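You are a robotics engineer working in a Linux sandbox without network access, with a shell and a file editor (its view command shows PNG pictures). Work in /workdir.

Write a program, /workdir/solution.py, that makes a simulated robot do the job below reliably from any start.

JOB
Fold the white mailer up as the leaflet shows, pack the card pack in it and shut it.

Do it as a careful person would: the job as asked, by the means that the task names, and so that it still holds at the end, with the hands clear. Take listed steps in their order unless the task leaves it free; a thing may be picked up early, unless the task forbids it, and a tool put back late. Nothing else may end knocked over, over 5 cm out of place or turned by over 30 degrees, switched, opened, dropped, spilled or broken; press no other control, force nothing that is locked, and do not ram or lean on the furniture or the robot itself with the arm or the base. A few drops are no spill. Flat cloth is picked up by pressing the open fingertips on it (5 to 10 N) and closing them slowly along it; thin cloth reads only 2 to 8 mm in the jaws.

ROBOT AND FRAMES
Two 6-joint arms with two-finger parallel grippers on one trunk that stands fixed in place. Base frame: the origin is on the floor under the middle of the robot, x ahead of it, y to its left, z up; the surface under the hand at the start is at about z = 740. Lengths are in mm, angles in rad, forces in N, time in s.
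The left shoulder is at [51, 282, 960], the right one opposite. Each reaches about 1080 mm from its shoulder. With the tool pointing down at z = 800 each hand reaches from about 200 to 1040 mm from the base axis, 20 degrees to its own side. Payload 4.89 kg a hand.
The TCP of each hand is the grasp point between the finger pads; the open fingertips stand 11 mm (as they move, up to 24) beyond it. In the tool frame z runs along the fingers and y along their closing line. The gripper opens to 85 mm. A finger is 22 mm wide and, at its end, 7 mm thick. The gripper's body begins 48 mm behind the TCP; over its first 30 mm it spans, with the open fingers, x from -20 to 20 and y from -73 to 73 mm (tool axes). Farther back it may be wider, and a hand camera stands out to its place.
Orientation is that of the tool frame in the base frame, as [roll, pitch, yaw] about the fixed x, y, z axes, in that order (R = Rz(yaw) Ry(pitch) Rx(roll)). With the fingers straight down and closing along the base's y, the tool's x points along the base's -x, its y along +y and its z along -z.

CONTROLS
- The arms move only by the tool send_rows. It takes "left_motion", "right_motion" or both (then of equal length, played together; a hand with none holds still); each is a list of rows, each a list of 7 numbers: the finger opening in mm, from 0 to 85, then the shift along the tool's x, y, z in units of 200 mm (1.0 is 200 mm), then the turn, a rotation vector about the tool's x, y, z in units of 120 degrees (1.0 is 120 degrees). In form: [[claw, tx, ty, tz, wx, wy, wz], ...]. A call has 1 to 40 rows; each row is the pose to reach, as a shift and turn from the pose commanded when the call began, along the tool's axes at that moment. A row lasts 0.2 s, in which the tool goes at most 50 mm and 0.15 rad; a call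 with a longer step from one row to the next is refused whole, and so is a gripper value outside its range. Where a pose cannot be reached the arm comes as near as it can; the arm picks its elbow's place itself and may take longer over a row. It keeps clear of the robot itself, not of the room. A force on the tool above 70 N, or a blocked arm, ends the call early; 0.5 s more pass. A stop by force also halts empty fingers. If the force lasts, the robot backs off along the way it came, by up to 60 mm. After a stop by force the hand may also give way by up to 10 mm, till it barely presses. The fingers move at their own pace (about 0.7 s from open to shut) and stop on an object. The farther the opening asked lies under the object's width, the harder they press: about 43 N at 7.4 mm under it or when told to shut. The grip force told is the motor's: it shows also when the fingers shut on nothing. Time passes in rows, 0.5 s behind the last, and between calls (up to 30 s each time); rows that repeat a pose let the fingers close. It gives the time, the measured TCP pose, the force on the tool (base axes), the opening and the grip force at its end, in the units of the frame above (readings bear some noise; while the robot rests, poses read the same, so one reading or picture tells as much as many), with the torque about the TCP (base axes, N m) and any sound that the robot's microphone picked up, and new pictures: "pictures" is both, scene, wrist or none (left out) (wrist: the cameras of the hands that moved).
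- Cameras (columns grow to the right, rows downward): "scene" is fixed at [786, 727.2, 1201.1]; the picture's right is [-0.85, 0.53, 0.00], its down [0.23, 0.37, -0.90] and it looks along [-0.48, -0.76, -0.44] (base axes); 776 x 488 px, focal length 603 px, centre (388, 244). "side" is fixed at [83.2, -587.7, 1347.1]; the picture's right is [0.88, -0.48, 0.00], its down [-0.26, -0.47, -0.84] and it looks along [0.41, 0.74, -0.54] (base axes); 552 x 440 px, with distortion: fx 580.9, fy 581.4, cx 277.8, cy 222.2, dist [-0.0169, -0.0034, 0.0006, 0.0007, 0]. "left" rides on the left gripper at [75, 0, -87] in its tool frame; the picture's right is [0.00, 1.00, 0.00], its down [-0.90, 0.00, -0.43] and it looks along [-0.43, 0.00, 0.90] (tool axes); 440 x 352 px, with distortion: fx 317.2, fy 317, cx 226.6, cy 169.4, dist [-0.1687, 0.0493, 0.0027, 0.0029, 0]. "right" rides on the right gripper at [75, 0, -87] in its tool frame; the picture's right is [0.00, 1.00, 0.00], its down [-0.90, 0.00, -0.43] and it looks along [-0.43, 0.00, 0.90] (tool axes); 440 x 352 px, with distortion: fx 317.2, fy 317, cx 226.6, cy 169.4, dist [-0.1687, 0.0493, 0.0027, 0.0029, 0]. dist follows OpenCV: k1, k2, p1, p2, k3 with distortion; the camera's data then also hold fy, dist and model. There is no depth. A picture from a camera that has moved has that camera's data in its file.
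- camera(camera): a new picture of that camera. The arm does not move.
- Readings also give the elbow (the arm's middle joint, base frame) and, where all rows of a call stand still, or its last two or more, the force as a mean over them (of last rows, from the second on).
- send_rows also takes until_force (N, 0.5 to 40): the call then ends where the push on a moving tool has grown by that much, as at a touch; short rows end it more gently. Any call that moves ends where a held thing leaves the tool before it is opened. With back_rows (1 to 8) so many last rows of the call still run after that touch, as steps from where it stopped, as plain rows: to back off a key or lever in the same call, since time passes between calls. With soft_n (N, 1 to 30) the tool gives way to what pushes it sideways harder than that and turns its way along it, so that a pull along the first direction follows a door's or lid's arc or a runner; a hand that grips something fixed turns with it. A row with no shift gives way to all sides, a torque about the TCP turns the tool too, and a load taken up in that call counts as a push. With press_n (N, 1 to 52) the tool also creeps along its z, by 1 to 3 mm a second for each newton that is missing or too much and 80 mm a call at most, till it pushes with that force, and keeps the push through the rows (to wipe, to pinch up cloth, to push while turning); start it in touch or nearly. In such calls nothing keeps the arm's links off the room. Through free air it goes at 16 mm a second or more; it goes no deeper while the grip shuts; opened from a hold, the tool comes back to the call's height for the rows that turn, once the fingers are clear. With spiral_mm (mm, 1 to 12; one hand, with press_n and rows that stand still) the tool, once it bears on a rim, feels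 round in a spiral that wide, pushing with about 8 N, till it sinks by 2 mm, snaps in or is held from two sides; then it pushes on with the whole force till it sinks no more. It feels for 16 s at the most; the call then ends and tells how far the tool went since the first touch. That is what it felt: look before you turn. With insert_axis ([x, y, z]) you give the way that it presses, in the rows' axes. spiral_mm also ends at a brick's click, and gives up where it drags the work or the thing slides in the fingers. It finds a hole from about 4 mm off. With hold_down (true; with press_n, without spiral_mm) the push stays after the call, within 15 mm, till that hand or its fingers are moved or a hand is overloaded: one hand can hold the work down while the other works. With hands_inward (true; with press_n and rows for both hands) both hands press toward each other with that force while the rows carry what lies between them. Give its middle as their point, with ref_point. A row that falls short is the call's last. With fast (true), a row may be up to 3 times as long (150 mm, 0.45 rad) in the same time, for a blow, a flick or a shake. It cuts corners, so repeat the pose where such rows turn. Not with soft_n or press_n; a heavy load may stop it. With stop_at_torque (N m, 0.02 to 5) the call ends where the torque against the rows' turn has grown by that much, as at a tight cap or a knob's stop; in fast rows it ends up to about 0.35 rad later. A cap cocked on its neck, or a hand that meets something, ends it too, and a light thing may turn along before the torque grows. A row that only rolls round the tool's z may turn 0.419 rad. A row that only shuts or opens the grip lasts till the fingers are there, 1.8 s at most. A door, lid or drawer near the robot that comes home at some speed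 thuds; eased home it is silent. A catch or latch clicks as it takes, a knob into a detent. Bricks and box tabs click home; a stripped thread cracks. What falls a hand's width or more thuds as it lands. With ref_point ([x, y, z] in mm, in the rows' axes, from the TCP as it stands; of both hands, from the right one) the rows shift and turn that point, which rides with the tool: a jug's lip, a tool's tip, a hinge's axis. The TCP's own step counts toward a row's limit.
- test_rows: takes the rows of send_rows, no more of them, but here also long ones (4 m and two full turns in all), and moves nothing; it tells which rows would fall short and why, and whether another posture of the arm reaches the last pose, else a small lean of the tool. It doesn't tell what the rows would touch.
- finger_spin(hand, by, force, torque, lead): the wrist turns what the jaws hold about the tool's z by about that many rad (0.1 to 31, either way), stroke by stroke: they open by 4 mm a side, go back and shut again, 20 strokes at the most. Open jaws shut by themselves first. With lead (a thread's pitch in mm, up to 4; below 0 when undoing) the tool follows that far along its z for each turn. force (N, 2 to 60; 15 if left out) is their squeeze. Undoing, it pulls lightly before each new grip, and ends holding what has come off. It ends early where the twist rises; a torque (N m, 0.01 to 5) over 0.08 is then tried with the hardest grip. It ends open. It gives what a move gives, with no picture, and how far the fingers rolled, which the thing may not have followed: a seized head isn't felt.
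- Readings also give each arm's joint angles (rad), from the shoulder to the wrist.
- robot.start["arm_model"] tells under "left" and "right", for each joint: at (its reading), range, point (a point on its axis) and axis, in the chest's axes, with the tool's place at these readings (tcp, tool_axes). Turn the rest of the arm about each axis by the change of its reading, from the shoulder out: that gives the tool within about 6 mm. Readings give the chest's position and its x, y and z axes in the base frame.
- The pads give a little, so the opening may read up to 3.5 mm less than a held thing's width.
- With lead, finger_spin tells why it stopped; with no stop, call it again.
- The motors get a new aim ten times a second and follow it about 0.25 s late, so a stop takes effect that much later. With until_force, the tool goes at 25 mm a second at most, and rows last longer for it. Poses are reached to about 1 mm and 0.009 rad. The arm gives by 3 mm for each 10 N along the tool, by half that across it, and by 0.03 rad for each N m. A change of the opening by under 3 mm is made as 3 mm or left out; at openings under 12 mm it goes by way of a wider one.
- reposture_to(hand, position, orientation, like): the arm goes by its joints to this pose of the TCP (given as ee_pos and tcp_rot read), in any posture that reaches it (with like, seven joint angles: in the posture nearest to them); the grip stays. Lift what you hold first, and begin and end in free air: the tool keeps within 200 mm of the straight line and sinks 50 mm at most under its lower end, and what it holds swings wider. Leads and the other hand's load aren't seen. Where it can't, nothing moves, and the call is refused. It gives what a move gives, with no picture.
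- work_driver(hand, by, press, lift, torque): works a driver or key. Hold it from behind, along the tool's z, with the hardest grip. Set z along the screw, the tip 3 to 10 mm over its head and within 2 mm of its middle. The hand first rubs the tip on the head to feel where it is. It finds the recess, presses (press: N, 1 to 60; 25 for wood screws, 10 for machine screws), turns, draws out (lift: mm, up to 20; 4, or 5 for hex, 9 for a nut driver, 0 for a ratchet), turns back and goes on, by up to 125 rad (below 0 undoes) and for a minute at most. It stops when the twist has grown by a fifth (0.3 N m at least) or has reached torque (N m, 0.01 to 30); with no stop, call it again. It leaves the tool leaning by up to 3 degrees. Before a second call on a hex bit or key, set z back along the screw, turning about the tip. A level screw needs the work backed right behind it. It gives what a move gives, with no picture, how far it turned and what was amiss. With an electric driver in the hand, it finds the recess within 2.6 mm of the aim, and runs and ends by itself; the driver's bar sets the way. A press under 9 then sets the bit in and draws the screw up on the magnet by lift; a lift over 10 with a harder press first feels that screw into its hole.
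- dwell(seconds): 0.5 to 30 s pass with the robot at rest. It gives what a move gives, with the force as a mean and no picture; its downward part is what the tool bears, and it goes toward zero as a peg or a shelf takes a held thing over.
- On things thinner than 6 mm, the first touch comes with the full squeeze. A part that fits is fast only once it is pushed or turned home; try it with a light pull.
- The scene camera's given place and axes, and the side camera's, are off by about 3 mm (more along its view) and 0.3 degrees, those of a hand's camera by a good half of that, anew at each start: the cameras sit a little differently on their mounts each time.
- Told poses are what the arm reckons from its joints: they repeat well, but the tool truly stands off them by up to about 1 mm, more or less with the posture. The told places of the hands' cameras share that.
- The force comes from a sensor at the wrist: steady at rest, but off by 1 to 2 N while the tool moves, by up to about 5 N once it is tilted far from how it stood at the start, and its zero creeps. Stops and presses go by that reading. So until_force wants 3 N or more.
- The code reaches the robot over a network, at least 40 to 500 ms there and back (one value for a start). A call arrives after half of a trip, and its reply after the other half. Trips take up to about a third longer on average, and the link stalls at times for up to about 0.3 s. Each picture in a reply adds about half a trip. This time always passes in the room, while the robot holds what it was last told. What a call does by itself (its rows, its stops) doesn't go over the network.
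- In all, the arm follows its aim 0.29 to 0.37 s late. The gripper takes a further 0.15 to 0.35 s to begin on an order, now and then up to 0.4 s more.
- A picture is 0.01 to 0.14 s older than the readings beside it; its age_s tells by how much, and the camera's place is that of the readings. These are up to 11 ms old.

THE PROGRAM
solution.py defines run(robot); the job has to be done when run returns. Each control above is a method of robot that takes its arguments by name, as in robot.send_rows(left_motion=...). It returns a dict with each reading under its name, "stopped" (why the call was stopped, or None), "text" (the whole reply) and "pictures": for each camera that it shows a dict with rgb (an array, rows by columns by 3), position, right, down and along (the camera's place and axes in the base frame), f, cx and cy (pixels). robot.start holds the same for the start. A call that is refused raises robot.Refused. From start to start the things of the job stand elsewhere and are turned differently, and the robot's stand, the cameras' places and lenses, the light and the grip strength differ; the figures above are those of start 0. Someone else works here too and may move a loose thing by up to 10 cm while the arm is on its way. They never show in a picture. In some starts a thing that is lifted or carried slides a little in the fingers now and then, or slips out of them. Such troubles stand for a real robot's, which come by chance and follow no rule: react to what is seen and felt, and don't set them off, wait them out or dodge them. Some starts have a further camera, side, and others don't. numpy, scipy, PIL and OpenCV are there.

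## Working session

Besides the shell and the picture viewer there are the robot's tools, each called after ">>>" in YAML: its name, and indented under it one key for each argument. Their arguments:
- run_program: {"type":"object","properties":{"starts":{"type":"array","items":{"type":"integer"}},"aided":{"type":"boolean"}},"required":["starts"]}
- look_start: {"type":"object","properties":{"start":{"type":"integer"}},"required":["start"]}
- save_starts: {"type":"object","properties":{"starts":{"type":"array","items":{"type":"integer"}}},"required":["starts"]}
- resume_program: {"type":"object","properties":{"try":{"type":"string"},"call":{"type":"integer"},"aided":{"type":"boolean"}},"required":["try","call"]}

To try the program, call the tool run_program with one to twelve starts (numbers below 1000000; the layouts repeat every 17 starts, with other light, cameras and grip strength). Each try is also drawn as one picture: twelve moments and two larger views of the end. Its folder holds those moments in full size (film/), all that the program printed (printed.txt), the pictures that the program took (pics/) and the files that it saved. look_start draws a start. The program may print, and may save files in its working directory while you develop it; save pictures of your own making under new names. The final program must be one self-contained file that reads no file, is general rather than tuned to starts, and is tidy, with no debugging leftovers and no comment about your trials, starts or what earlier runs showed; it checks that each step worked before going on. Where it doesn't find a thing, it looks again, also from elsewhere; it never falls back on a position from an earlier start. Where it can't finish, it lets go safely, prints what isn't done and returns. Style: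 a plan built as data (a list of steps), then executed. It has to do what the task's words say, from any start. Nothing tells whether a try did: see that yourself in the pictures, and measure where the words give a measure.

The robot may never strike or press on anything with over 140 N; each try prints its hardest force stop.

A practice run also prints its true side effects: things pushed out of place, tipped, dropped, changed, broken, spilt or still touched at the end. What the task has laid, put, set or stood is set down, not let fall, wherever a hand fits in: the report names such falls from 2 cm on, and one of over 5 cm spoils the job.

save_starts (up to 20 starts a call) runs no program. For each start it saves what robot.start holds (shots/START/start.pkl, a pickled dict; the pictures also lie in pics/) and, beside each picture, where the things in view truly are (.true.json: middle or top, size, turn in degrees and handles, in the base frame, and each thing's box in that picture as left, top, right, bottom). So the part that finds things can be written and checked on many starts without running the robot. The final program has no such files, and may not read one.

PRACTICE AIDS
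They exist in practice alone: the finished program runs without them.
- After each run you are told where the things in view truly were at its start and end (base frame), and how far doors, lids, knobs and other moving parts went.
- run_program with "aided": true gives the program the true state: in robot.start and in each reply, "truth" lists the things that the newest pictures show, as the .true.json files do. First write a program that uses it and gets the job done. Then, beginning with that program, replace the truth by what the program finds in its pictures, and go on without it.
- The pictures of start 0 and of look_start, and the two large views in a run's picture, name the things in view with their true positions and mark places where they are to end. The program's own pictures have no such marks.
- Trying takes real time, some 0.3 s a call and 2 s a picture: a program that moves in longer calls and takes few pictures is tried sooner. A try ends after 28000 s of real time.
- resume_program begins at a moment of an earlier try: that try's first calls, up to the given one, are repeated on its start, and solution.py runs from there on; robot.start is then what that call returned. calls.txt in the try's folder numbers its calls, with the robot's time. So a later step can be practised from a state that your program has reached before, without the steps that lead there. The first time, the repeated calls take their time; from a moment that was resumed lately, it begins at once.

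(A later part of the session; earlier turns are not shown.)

```bash
cd /workdir && ls -la . dev tmp | head -100 && cat dev/p1_core.py
```

```text
.:
total 60
drwxr-xr-x  9 agent agent  4096 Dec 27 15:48 .
drwxr-xr-x 22 root  root   4096 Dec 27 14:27 ..
drwxr-xr-x  2 agent agent  4096 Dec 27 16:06 __pycache__
drwxr-xr-x  2 agent agent  4096 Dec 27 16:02 dev
drwxr-xr-x  2 agent agent  4096 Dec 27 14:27 pics
drwxr-xr-x 19 agent agent  4096 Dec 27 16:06 runs
drwxr-xr-x 19 agent agent  4096 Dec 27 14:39 shots
-rw-r--r--  1 agent agent 18688 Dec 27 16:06 solution.py
drwxr-xr-x  3 agent agent  4096 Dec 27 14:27 start0
drwxr-xr-x  2 agent agent  4096 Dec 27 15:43 tmp

dev:
total 72
drwxr-xr-x 2 agent agent  4096 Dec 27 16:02 .
drwxr-xr-x 9 agent agent  4096 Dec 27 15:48 ..
-rw-r--r-- 1 agent agent  1927 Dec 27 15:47 aided.py
-rw-r--r-- 1 agent agent  4922 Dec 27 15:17 lib0.py
-rw-r--r-- 1 agent agent   952 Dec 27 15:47 loc.py
-rwxr-xr-x 1 agent agent   150 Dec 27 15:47 mk.sh
-rw-r--r-- 1 agent agent   647 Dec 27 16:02 mont.py
-rw-r--r-- 1 agent agent  6767 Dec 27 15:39 p1_core.py
-rw-r--r-- 1 agent agent  9018 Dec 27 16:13 p3_steps.py
-rw-r--r-- 1 agent agent 14400 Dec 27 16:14 sim.py
-rw-r--r-- 1 agent agent   601 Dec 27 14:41 vis.py

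tmp:
total 6444
drwxr-xr-x 2 agent agent    4096 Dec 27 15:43 .
drwxr-xr-x 9 agent agent    4096 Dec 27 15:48 ..
-rw-r--r-- 1 agent agent 1195523 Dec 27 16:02 a.png
-rw-r--r-- 1 agent agent 2297965 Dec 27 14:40 all_scene.png
-rw-r--r-- 1 agent agent 2777624 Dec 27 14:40 all_side.png
-rw-r--r-- 1 agent agent  103246 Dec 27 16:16 b.png
-rw-r--r-- 1 agent agent   28465 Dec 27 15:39 back.pkl
-rw-r--r-- 1 agent agent   28558 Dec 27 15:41 cb.pkl
-rw-r--r-- 1 agent agent   28490 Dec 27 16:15 cf.pkl
-rw-r--r-- 1 agent agent   28539 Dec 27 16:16 ears.pkl
-rw-r--r-- 1 agent agent   28465 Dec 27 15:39 front.pkl
-rw-r--r-- 1 agent agent   28537 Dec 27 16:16 r.pkl
-rw-r--r-- 1 agent agent     466 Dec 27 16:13 t1.py
-rw-r--r-- 1 agent agent   28537 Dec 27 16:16 tray.pkl
"""Folds the white mailer, packs the card pack in it and shuts the lid.

Motions are written in the mailer's own frame: origin under the middle of its base, u towards the
lid, v to the left, z up from the table.  Lengths are in mm, angles in degrees, forces in N.
"""
import re

import cv2
import numpy as np
from scipy.spatial.transform import Rotation

U, V, Z = np.eye(3)
LEFT, RIGHT = 1, -1
HAND = {LEFT: "left", RIGHT: "right"}
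TABLE = 740.0
HALF = 0.75


class Trouble(Exception):
    """A step did not go as planned."""


# ---------------------------------------------------------------- geometry

def vec(*parts):
    return np.array(parts, float)


def unit(a):
    return np.asarray(a, float) / np.linalg.norm(a)


def cos(deg):
    return np.cos(np.radians(deg))


def sin(deg):
    return np.sin(np.radians(deg))


def wrap(deg, period=360.0):
    return (deg + period / 2) % period - period / 2


def turn(axis, deg):
    return Rotation.from_rotvec(unit(axis) * np.radians(deg)).as_matrix()


def span(first, last, step):
    """Evenly spaced values from first to last, at most step apart."""
    return np.linspace(first, last, max(2, int(np.ceil(abs(last - first) / step)) + 1))


def attitude(camera, towards=U, lean=0.0):
    """Tool axes: fingers down, camera on the given side, the wrist then leant towards a direction."""
    x = unit(camera)
    return turn(np.cross(Z, towards), lean) @ np.column_stack([x, np.cross(-Z, x), -Z])


def tip_length(opening):
    """How far the fingertips stand beyond the TCP."""
    return np.interp(opening, [0, 20, 40, 55, 70, 85], [24.2, 24.1, 22.7, 20.3, 16.6, 11.2])


TOE = np.array([(a * x, b * y, z) for x, y, z in ((8.5, 6.5, 0), (11, 6.5, -2.5), (9, 12.5, -6))
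                for a in (1, -1) for b in (1, -1)])


def toe_on(point, normal, axes):
    """Where the tip of the shut fingers is when they touch a face with this normal at this point."""
    corners = TOE @ axes.T
    depth = -corners @ normal
    weight = np.exp((depth - depth.max()) / 1.5)
    contact = weight @ corners / weight.sum()
    return point - contact + normal * (depth.max() + contact @ normal)


class Site:
    """A frame that lies on the table."""

    def __init__(self, x, y, yaw):
        self.origin, self.yaw, self.axes = vec(x, y, TABLE), yaw, turn(Z, yaw)

    def point(self, p):
        return self.origin + np.asarray(p, float) @ self.axes.T

    def local(self, p):
        return (np.asarray(p, float) - self.origin) @ self.axes

    def pose(self, tip, axes, opening=0.0):
        """The TCP pose and opening that put the point midway between the fingertips at tip."""
        axes = self.axes @ axes
        return self.point(tip) - axes[:, 2] * tip_length(opening), axes, opening


# ---------------------------------------------------------------- arms

class Arms:
    """Sends lists of poses to the hands and keeps track of what was commanded and read."""

    def __init__(self, robot):
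        self.robot, self.reply = robot, robot.start
        self.aim = {s: (*self.measured(s), float(np.clip(self.width(s), 0, 85))) for s in HAND}
        self.heard = ""

    def measured(self, side):
        name = HAND[side]
        return vec(*self.reply[name + "_ee_pos"]), Rotation.from_euler("xyz", self.reply[name + "_tcp_rot"]).as_matrix()

    def width(self, side):
        return self.reply[HAND[side] + "_width"]

    def force(self, side):
        return vec(*self.reply[HAND[side] + "_contact_force"])

    def tip(self, side):
        place, axes = self.measured(side)
        return place + axes[:, 2] * tip_length(self.width(side))

    def resync(self, side):
        self.aim[side] = (*self.measured(side), self.aim[side][2])

    def _steps(self, side, poses, step):
        place, axes, _ = self.aim[side]
        out = []
        for goal, goal_axes, opening in poses:
            swing = Rotation.from_matrix(axes.T @ goal_axes).as_rotvec()
            n = max(1, int(np.ceil(max(np.linalg.norm(goal - place) / step, np.linalg.norm(swing) / 0.14))))
            out += [(place + (goal - place) * i / n, axes @ Rotation.from_rotvec(swing * i / n).as_matrix(), opening)
                    for i in range(1, n + 1)]
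            place, axes = goal, goal_axes
        return out

    def _rows(self, side, poses):
        place, axes, _ = self.aim[side]
        return [[float(opening), *(axes.T @ (p - place) / 200).tolist(),
                 *(Rotation.from_matrix(axes.T @ r).as_rotvec(degrees=True) / 120).tolist()] for p, r, opening in poses]

    def move(self, ways, step=40.0, **options):
        """Moves hands through poses, step mm a row.  True if a touch asked for by until_force ended it."""
        paths = {s: self._steps(s, poses, step) for s, poses in ways.items()}
        count = max(map(len, paths.values()))
        paths = {s: path + path[-1:] * (count - len(path)) for s, path in paths.items()}
        for first in range(0, count, 40):
            part = {s: path[first:first + 40] for s, path in paths.items()}
            self.reply = self.robot.send_rows(**{HAND[s] + "_motion": self._rows(s, part[s]) for s in part}, **options)
            self.heard += self.reply["text"]
            self.aim.update({s: part[s][-1] for s in part})
            stopped = self.reply["stopped"]
            short = [s for s in part if HAND[s] + " hand out of reach" in self.reply["text"]]
            for s in part if stopped else short:
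                self.resync(s)
            if stopped and "held thing left" in stopped:
                done = first + int(re.search(r"row (\d+)", stopped).group(1)) - 1
                return self.move({s: path[done:] for s, path in paths.items()}, step, **options)
            if stopped and "as much as was asked" in stopped:
                return True
            if stopped:
                raise Trouble("a move was stopped: " + stopped)
            if any(np.linalg.norm(self.aim[s][0] - part[s][-1][0]) > 4 for s in short):
                raise Trouble("a pose is out of reach")
        return False

    def grip(self, side, opening):
        self.move({side: [(*self.aim[side][:2], opening)]})
        return self.width(side)

    def press(self, side, newtons):
        """Presses straight down and keeps the push up until this hand moves again."""
        _, axes, opening = self.aim[side]
        self.reply = self.robot.send_rows(**{HAND[side] + "_motion": [[float(opening)] + [0.0] * 6] * 8}, press_n=newtons,
                                          hold_down=True, insert_axis=(axes.T @ -Z).tolist())
        self.resync(side)
        if self.force(side)[2] < 0.6 * newtons:
            raise Trouble("the hand found nothing to hold down")

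    def wait(self, seconds):
        self.reply = self.robot.dwell(seconds=seconds)
```

```bash
cd /workdir && cat dev/p3_steps.py && cat dev/aided.py dev/mk.sh dev/mont.py
```

```text
# ---------------------------------------------------------------- basic moves

UPRIGHT = attitude(-U)


def go(job, side, *poses, step=40.0, **options):
    """Moves one hand through poses (tip, axes[, opening]) given in the mailer's frame."""
    return job.arms.move({side: [job.site.pose(*pose) for pose in poses]}, step, **options)


def now(job, side):
    """The commanded tip, axes and opening of a hand in the mailer's frame."""
    place, axes, opening = job.arms.aim[side]
    return job.site.local(place + axes[:, 2] * tip_length(opening)), job.site.axes.T @ axes, opening


def shift(job, side, by, step=40.0):
    tip, axes, opening = now(job, side)
    go(job, side, (tip + by, axes, opening), step=step)


def park(job, *sides):
    """Takes hands up and out to their own sides of the mailer."""
    ways = {}
    for side in sides:
        tip, axes, opening = now(job, side)
        way = [(vec(tip[0], tip[1], max(tip[2], 110)), axes, opening), (vec(-30, side * 230, 170), UPRIGHT, opening)]
        ways[side] = [job.site.pose(*pose) for pose in way]
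    job.arms.move(ways)


def hold(job, side, at, axes, opening, newtons=35):
    """Pins the board to the table with two spread fingertips."""
    at = vec(*at, 0)
    go(job, side, (at + 110 * Z, axes, opening), (at + 12 * Z, axes, opening))
    job.arms.press(side, newtons)


def flap_point(hinge, out, angle, reach):
    """A point on the outer face of a flap that is folded up by angle, and that face's normal."""
    normal = out * sin(angle) - Z * cos(angle)
    return hinge + HALF * Z + reach * (out * cos(angle) + Z * sin(angle)) + HALF * normal, normal


def touch_down(job, side, depth):
    """Lowers a hand gently until it bears on something, and gives the height of its tip there."""
    tip, axes, opening = now(job, side)
    if not go(job, side, (tip - depth * Z, axes, opening), step=2, until_force=4):
        raise Trouble("the hand touched nothing")
    return job.site.local(job.arms.tip(side))[2]


def lift_edge(job, side, hinge, out, length, axes, angle):
    """Raises a flap off the table: the side of the fingertip presses on its edge and carries it up."""
    start = hinge + out * (length + 14)
    go(job, side, (start + 110 * Z, axes), (start + 7 * Z, axes))
    floor = touch_down(job, side, 14) + 0.2

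    def at(a, r):
        return hinge + out * (6.5 + r * cos(a)) + Z * (floor + r * sin(a)), axes
    radius = length - 2
    go(job, side, at(0, length + 7), at(0, radius), step=2)
    while (push := job.arms.force(side) @ job.site.axes @ out) < 6.3:
        radius -= np.clip((7.5 - push) / 1.7, 1, 3)
        if radius < length - 12:
            raise Trouble("the finger did not catch the edge")
        go(job, side, at(0, radius), step=2)
    go(job, side, *[at(a, radius) for a in span(0, angle, 4)], step=4)
    go(job, side, at(angle, length + 20), step=8)


def swing(job, side, hinge, out, axes, first, last, seconds=0.0):
    """Folds a raised 47 mm wall from angle first to angle last with the toe of an upright finger."""
    def at(a, back=0.0):
        if a < 85:
            tip = hinge + out * (11 - 2.0 + 47 * cos(a)) + Z * max(1.0, 47 * sin(a) - 12)
        else:
            tip = toe_on(*flap_point(hinge, out, a, 35), axes)
        return tip + out * back, axes
    clear = hinge + out * (47 + 11 + 8)
    go(job, side, (clear + 70 * Z, axes), (clear + Z * at(first)[0][2], axes))
    go(job, side, *[at(a) for a in span(first, last, 5)], step=8)
    if seconds:
        job.arms.wait(seconds); job.note('over')
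    go(job, side, *[at(a, 5) for a in span(last, 35, 8)], at(35, 18), step=20)


# ---------------------------------------------------------------- folding steps

def start_front(job):
    hold(job, LEFT, (15, 30), attitude(-V, V, 35), 50)
    hinge = vec(-51, -30, 0)
    lift_edge(job, RIGHT, hinge, -U, 47, attitude(-V), 40)
    swing(job, RIGHT, hinge, -U, UPRIGHT, 10, 112)
    park(job, LEFT, RIGHT)


def crease_back(job, angle=147):
    """Holds the lid down, swings the base over the back wall by the front wall and brings it back."""
    towards = vec(cos(60), sin(60), 0)
    hold(job, LEFT, (182, 52), attitude(-towards, towards, 40), 0, 30)
    axes = attitude(-V, -V, 15)
    reach = 22.0

    def at(a, wall=None, opening=0.0):
        wall = wall or np.interp(a, [0, 25, angle], [70, 84, 130])
        point = vec(51 - 102 * cos(a), -25, HALF + 102 * sin(a)) + reach * vec(-cos(wall), 0, sin(wall))
        return point, turn(V, wall - 90) @ axes, opening
    tip, grip_axes, _ = at(0)
    go(job, RIGHT, (tip - 90 * grip_axes[:, 2], grip_axes, 50), (tip, grip_axes, 50))
    job.arms.grip(RIGHT, 0)
    shift(job, RIGHT, 3 * Z)
    reach = (touch_down(job, RIGHT, 16) - HALF) / sin(70); print('reach', reach)
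    go(job, RIGHT, *[at(a) for a in span(0, angle, 5)], step=12)
    job.arms.wait(12); job.note('over')
    go(job, RIGHT, *[at(a) for a in span(angle, 84, 5)], step=12)
    shift(job, LEFT, vec(0, 10, 25))
    go(job, LEFT, (vec(130, 250, 120), now(job, LEFT)[1]))
    go(job, RIGHT, *[at(a, 102) for a in span(84, 5, 5)], at(1, 100), at(1, 68), step=12)
    let_go(job, RIGHT, 50)
    park(job, LEFT, RIGHT)


def crease_front(job, angle=146):
    hold(job, LEFT, (14, 122), attitude(-V, V, 45), 30)
    swing(job, RIGHT, vec(-51, -25, 0), -U, UPRIGHT, 20, angle, 12)
    park(job, LEFT, RIGHT)


def hold_front(job, side):
    """Pinches the front wall near one end, which holds the tray and leaves its other side free."""
    wall = float(np.clip(job.angle["F"], 78, 90))
    axes = turn(V, wall - 90) @ attitude(side * V, side * V, 22)
    tip = vec(-51 - 17 * cos(wall), side * 42, HALF + 17 * sin(wall))
    go(job, side, (tip - 100 * axes[:, 2], axes, 34), (tip, axes, 34))
    job.arms.grip(side, 0)
    shift(job, side, 2 * Z)
    touch_down(job, side, 12)


def let_go(job, side, opening=34):
    job.arms.grip(side, opening)
    shift(job, side, -70 * now(job, side)[1][:, 2])


def fold_ear(job, side, end, angle=158):
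    """Sweeps the ear at one end (-1 front, 1 back) of a side in past square, so that it stays there."""
    axes = attitude(-U, side * V, 43)
    hinge = vec(end * 52.5, side * 83.4, 0)

    def at(a, back=0.0):
        normal = end * U * cos(a) + side * V * sin(a)
        reach = np.interp(a, [20, 80], [38, 32])
        tip = toe_on(hinge + reach * (side * V * cos(a) - end * U * sin(a)) + (HALF + back) * normal, normal, axes)
        return vec(tip[0], tip[1], 15), axes
    first = at(-8, 5)[0]
    go(job, side, (first + vec(0, side * 80, 70), axes), (first + vec(0, side * 20, 18), axes), (first, axes))
    go(job, side, *[at(a) for a in span(-8, angle, 8)], step=8); job.note('ear')
    go(job, side, *[at(a, 3) for a in span(angle, 60, 10)], step=12)
    shift(job, side, vec(0, side * 80, 70))


def fold_ears(job, side):
    hold_front(job, -side)
    fold_ear(job, side, -1)
    fold_ear(job, side, 1)
    let_go(job, -side)
    park(job, LEFT, RIGHT)


def raise_side(job, side):
    """Tips the tray so that a finger gets under a side flap, and carries its edge up along a wide arc."""
    def at(a, radius):
        lean = np.interp(a, [30, 60], [35, 12])
        face = radius * vec(0, side * cos(a), sin(a)) + vec(-10, side * 85.8, 0)
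        axes = attitude(-side * V, side * V, lean)
        return face - 11 * axes[:, 0] + 15 * axes[:, 2], axes
    tip, axes, _ = level = now(job, -side)
    pivot, roll = vec(0, -side * 86.5, 0), turn(side * U, 7)
    go(job, -side, (pivot + roll @ (tip - pivot), roll @ axes), step=4)
    first, lifted = at(17, 118), at(27, 96)
    go(job, side, (first[0] + 90 * Z, first[1]), first)
    go(job, side, at(17, 100), at(19, 96), at(23, 95), lifted, step=5); job.note('under')
    job.arms.move({-side: [job.site.pose(*level)], side: [job.site.pose(*at(29, 92))]}, step=3)
    go(job, side, *[at(a, np.interp(a, [29, 60, 92], [92, 88, 86])) for a in span(29, 92, 4)], step=7)
    go(job, side, at(75, 88), at(55, 95), at(45, 125), step=15)


def roll_side(job, side):
    """Stands the outer wall up with one finger while the other rolls the inner wall over, then squeezes."""
    hold_front(job, -side)
    raise_side(job, side); job.note('raised')

    def at(v, z, lean, opening):
        """The pose with the tip of the outer finger's pad at v, z."""
        tip = vec(-6, side * (v - opening / 2 * cos(lean)), z + opening / 2 * sin(lean))
        return tip, attitude(-U, side * V, lean), opening
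    go(job, side, at(200, 60, 50, 48), at(192, 26, 50, 48))
    go(job, side, at(170, 24, 50, 48), at(130, 30, 50, 48), at(100, 31, 50, 48), at(85, 32, 50, 48), step=7); job.note('up')
    go(job, side, at(85, 32, 38, 44), at(85, 32, 25, 39), at(85, 31, 12, 35), at(85, 29, 0, 31), at(85, 22, 0, 24),
       at(85.5, 16, 0, 15), step=4)
    go(job, side, (vec(-6, side * 83.3, 12), UPRIGHT, 0), step=4)
    job.arms.wait(1); job.note('squeezed')
    job.arms.grip(side, 30)
    shift(job, side, 60 * Z)
    let_go(job, -side)
    park(job, LEFT, RIGHT)


SHORT={'front wall':'F','back wall':'B','lid':'Lid','tuck flap':'T','left lid wing':'lW','right lid wing':'rW','left front ear':'lfe','right front ear':'rfe','left back ear':'lbe','right back ear':'rbe','left outer wall':'lO','right outer wall':'rO','left wall top':'lT','right wall top':'rT','left inner wall':'lI','right inner wall':'rI'}
def truth(r):
    t=r.get('truth',[]); t=t if isinstance(t,list) else t['things']
    return {x['name'].replace('white mailer ',''):x for x in t}
class Job:
    def __init__(s,robot,cam='side'): s.robot=robot; s.arms=Arms(robot); s.angle={n:0 for n in SHORT.values()}; s.cam=cam; s.site=None; s.n=0
    def see(s,tag):
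        r=s.robot.camera(camera=s.cam); T=truth(r); m=T.get('white mailer',{}); s.T=T; s.n+=1
        cv2.imwrite(f'n{s.n:02d}_{tag}.png',r['pictures'][s.cam]['rgb'][:,:,::-1])
        s.angle.update({SHORT[n]:T[n]['now'] for n in SHORT if n in T})
        import re as _re
        snd=[l for l in s.arms.heard.split('\n') if _re.search('sound|click|reach|thud|meet',l)]; s.arms.heard=''
        print(f"[{s.n} {tag}] t={s.arms.reply['t']:.0f}",m.get('centre'),m.get('yaw',0)+90,' '.join(f"{SHORT[n]}={T[n]['now']:.0f}" for n in SHORT if n in T and abs(T[n]['now'])>=1.5),'F',*[s.arms.force(h).round().astype(int) for h in HAND],'w',*[round(s.arms.width(h)) for h in HAND],*snd)
        return T
    def note(s,t): s.see(t)
    def look(s,tag='look'):
        T=s.see(tag); m=T['white mailer']; yaw=m['yaw']+90
        if 'front wall' in T: a=T['front wall']['axis']; y2=np.degrees(np.arctan2(-a[0],a[1])); yaw=(yaw+y2)/2 if abs(wrap(y2-yaw))<2 else yaw
        s.site=Site(m['centre'][0],m['centre'][1],wrap(yaw))
def play(robot,steps,cam='side'):
    job=Job(robot,cam); job.look()
    for f,*a in steps:
        try: f(job,*a)
        except Trouble as e: print('TROUBLE',f.__name__,e); job.see('trouble'); return job
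        job.look(f.__name__)
    return job
#!/bin/bash
# usage: mk.sh < run-part
cd /workdir; cat dev/p1_core.py dev/p3_steps.py dev/aided.py - > solution.py; python3 -m py_compile solution.py
import sys,glob,cv2,numpy as np
# usage: mont.py run x0 y0 x1 y1 scale cols n1 n2 ...
run=glob.glob(f'/workdir/runs/{sys.argv[1]}*')[0]; x0,y0,x1,y1=map(int,sys.argv[2:6]); sc=float(sys.argv[6]); cols=int(sys.argv[7]); T=[]
for n in sys.argv[8:]:
    f=glob.glob(f'{run}/n{int(n):02d}_*.png')[0]; im=cv2.imread(f)[y0:y1,x0:x1]; im=cv2.resize(im,None,fx=sc,fy=sc,interpolation=cv2.INTER_CUBIC)
    im=(255*(im/255.)**0.75).astype(np.uint8); cv2.putText(im,f.split('/')[-1][1:-4],(3,13),0,0.45,(0,255,255)); T.append(im)
T+=[T[0]*0]*(-len(T)%cols); cv2.imwrite('/workdir/tmp/a.png',np.vstack([np.hstack(T[i:i+cols]) for i in range(0,len(T),cols)]))
```

```bash
cd /workdir && cat dev/loc.py tmp/t1.py
```

```text
import sys,time,pickle; sys.path.insert(0,'/workdir/dev')
import sim
for f in('p1_core','p3_steps'): exec(compile(open(f'/workdir/dev/{f}.py').read(),f,'exec'))
class Job:
    def __init__(s,robot,err=(0,0,0)): s.robot=robot; s.arms=Arms(robot); s.err=err; s.look()
    def note(s,t):
        if getattr(s,'verbose',0): s.robot.report(t)
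    def look(s):
        st=s.robot.reply()['state']; s.site=Site(st['c'][0]+s.err[0],st['c'][1]+s.err[1],st['yaw']+s.err[2]); s.angle=st['ang']
def do(job,f,*a,save=None,trace=40):
    job.look(); job.robot.film=[]; job.robot.trace=trace; job.robot.peak={}
    try: f(job,*a)
    except Trouble as e: print('TROUBLE',e)
    print('  peak',' '.join(f'{n}={p:.0f}' for n,p in job.robot.peak.items() if p>job.robot.ang(n)+8)); job.robot.report(f.__name__)
    if save: r=job.robot; r._f=None; pickle.dump(job,open(f'/workdir/tmp/{save}.pkl','wb'))
def load(n): return pickle.load(open(f'/workdir/tmp/{n}.pkl','rb'))
exec(open('dev/loc.py').read())
job=Job(sim.Sim(mupad=0.8)); park(job,LEFT,RIGHT)
do(job,start_front); do(job,crease_back); do(job,crease_front,save='cf')
do(job,fold_ears,RIGHT);do(job,fold_ears,LEFT,save='ears'); job.verbose=1
do(job,roll_side,RIGHT,save='r',trace=20); job.robot.film=job.robot.film[35:-45]; job.robot.sheet('tmp/b.png',views=((-178,15),),centre=(380,20,790),scale=1.0,n=15,cols=5,size=(256,170))
job.verbose=0; do(job,roll_side,LEFT,save='tray')
```

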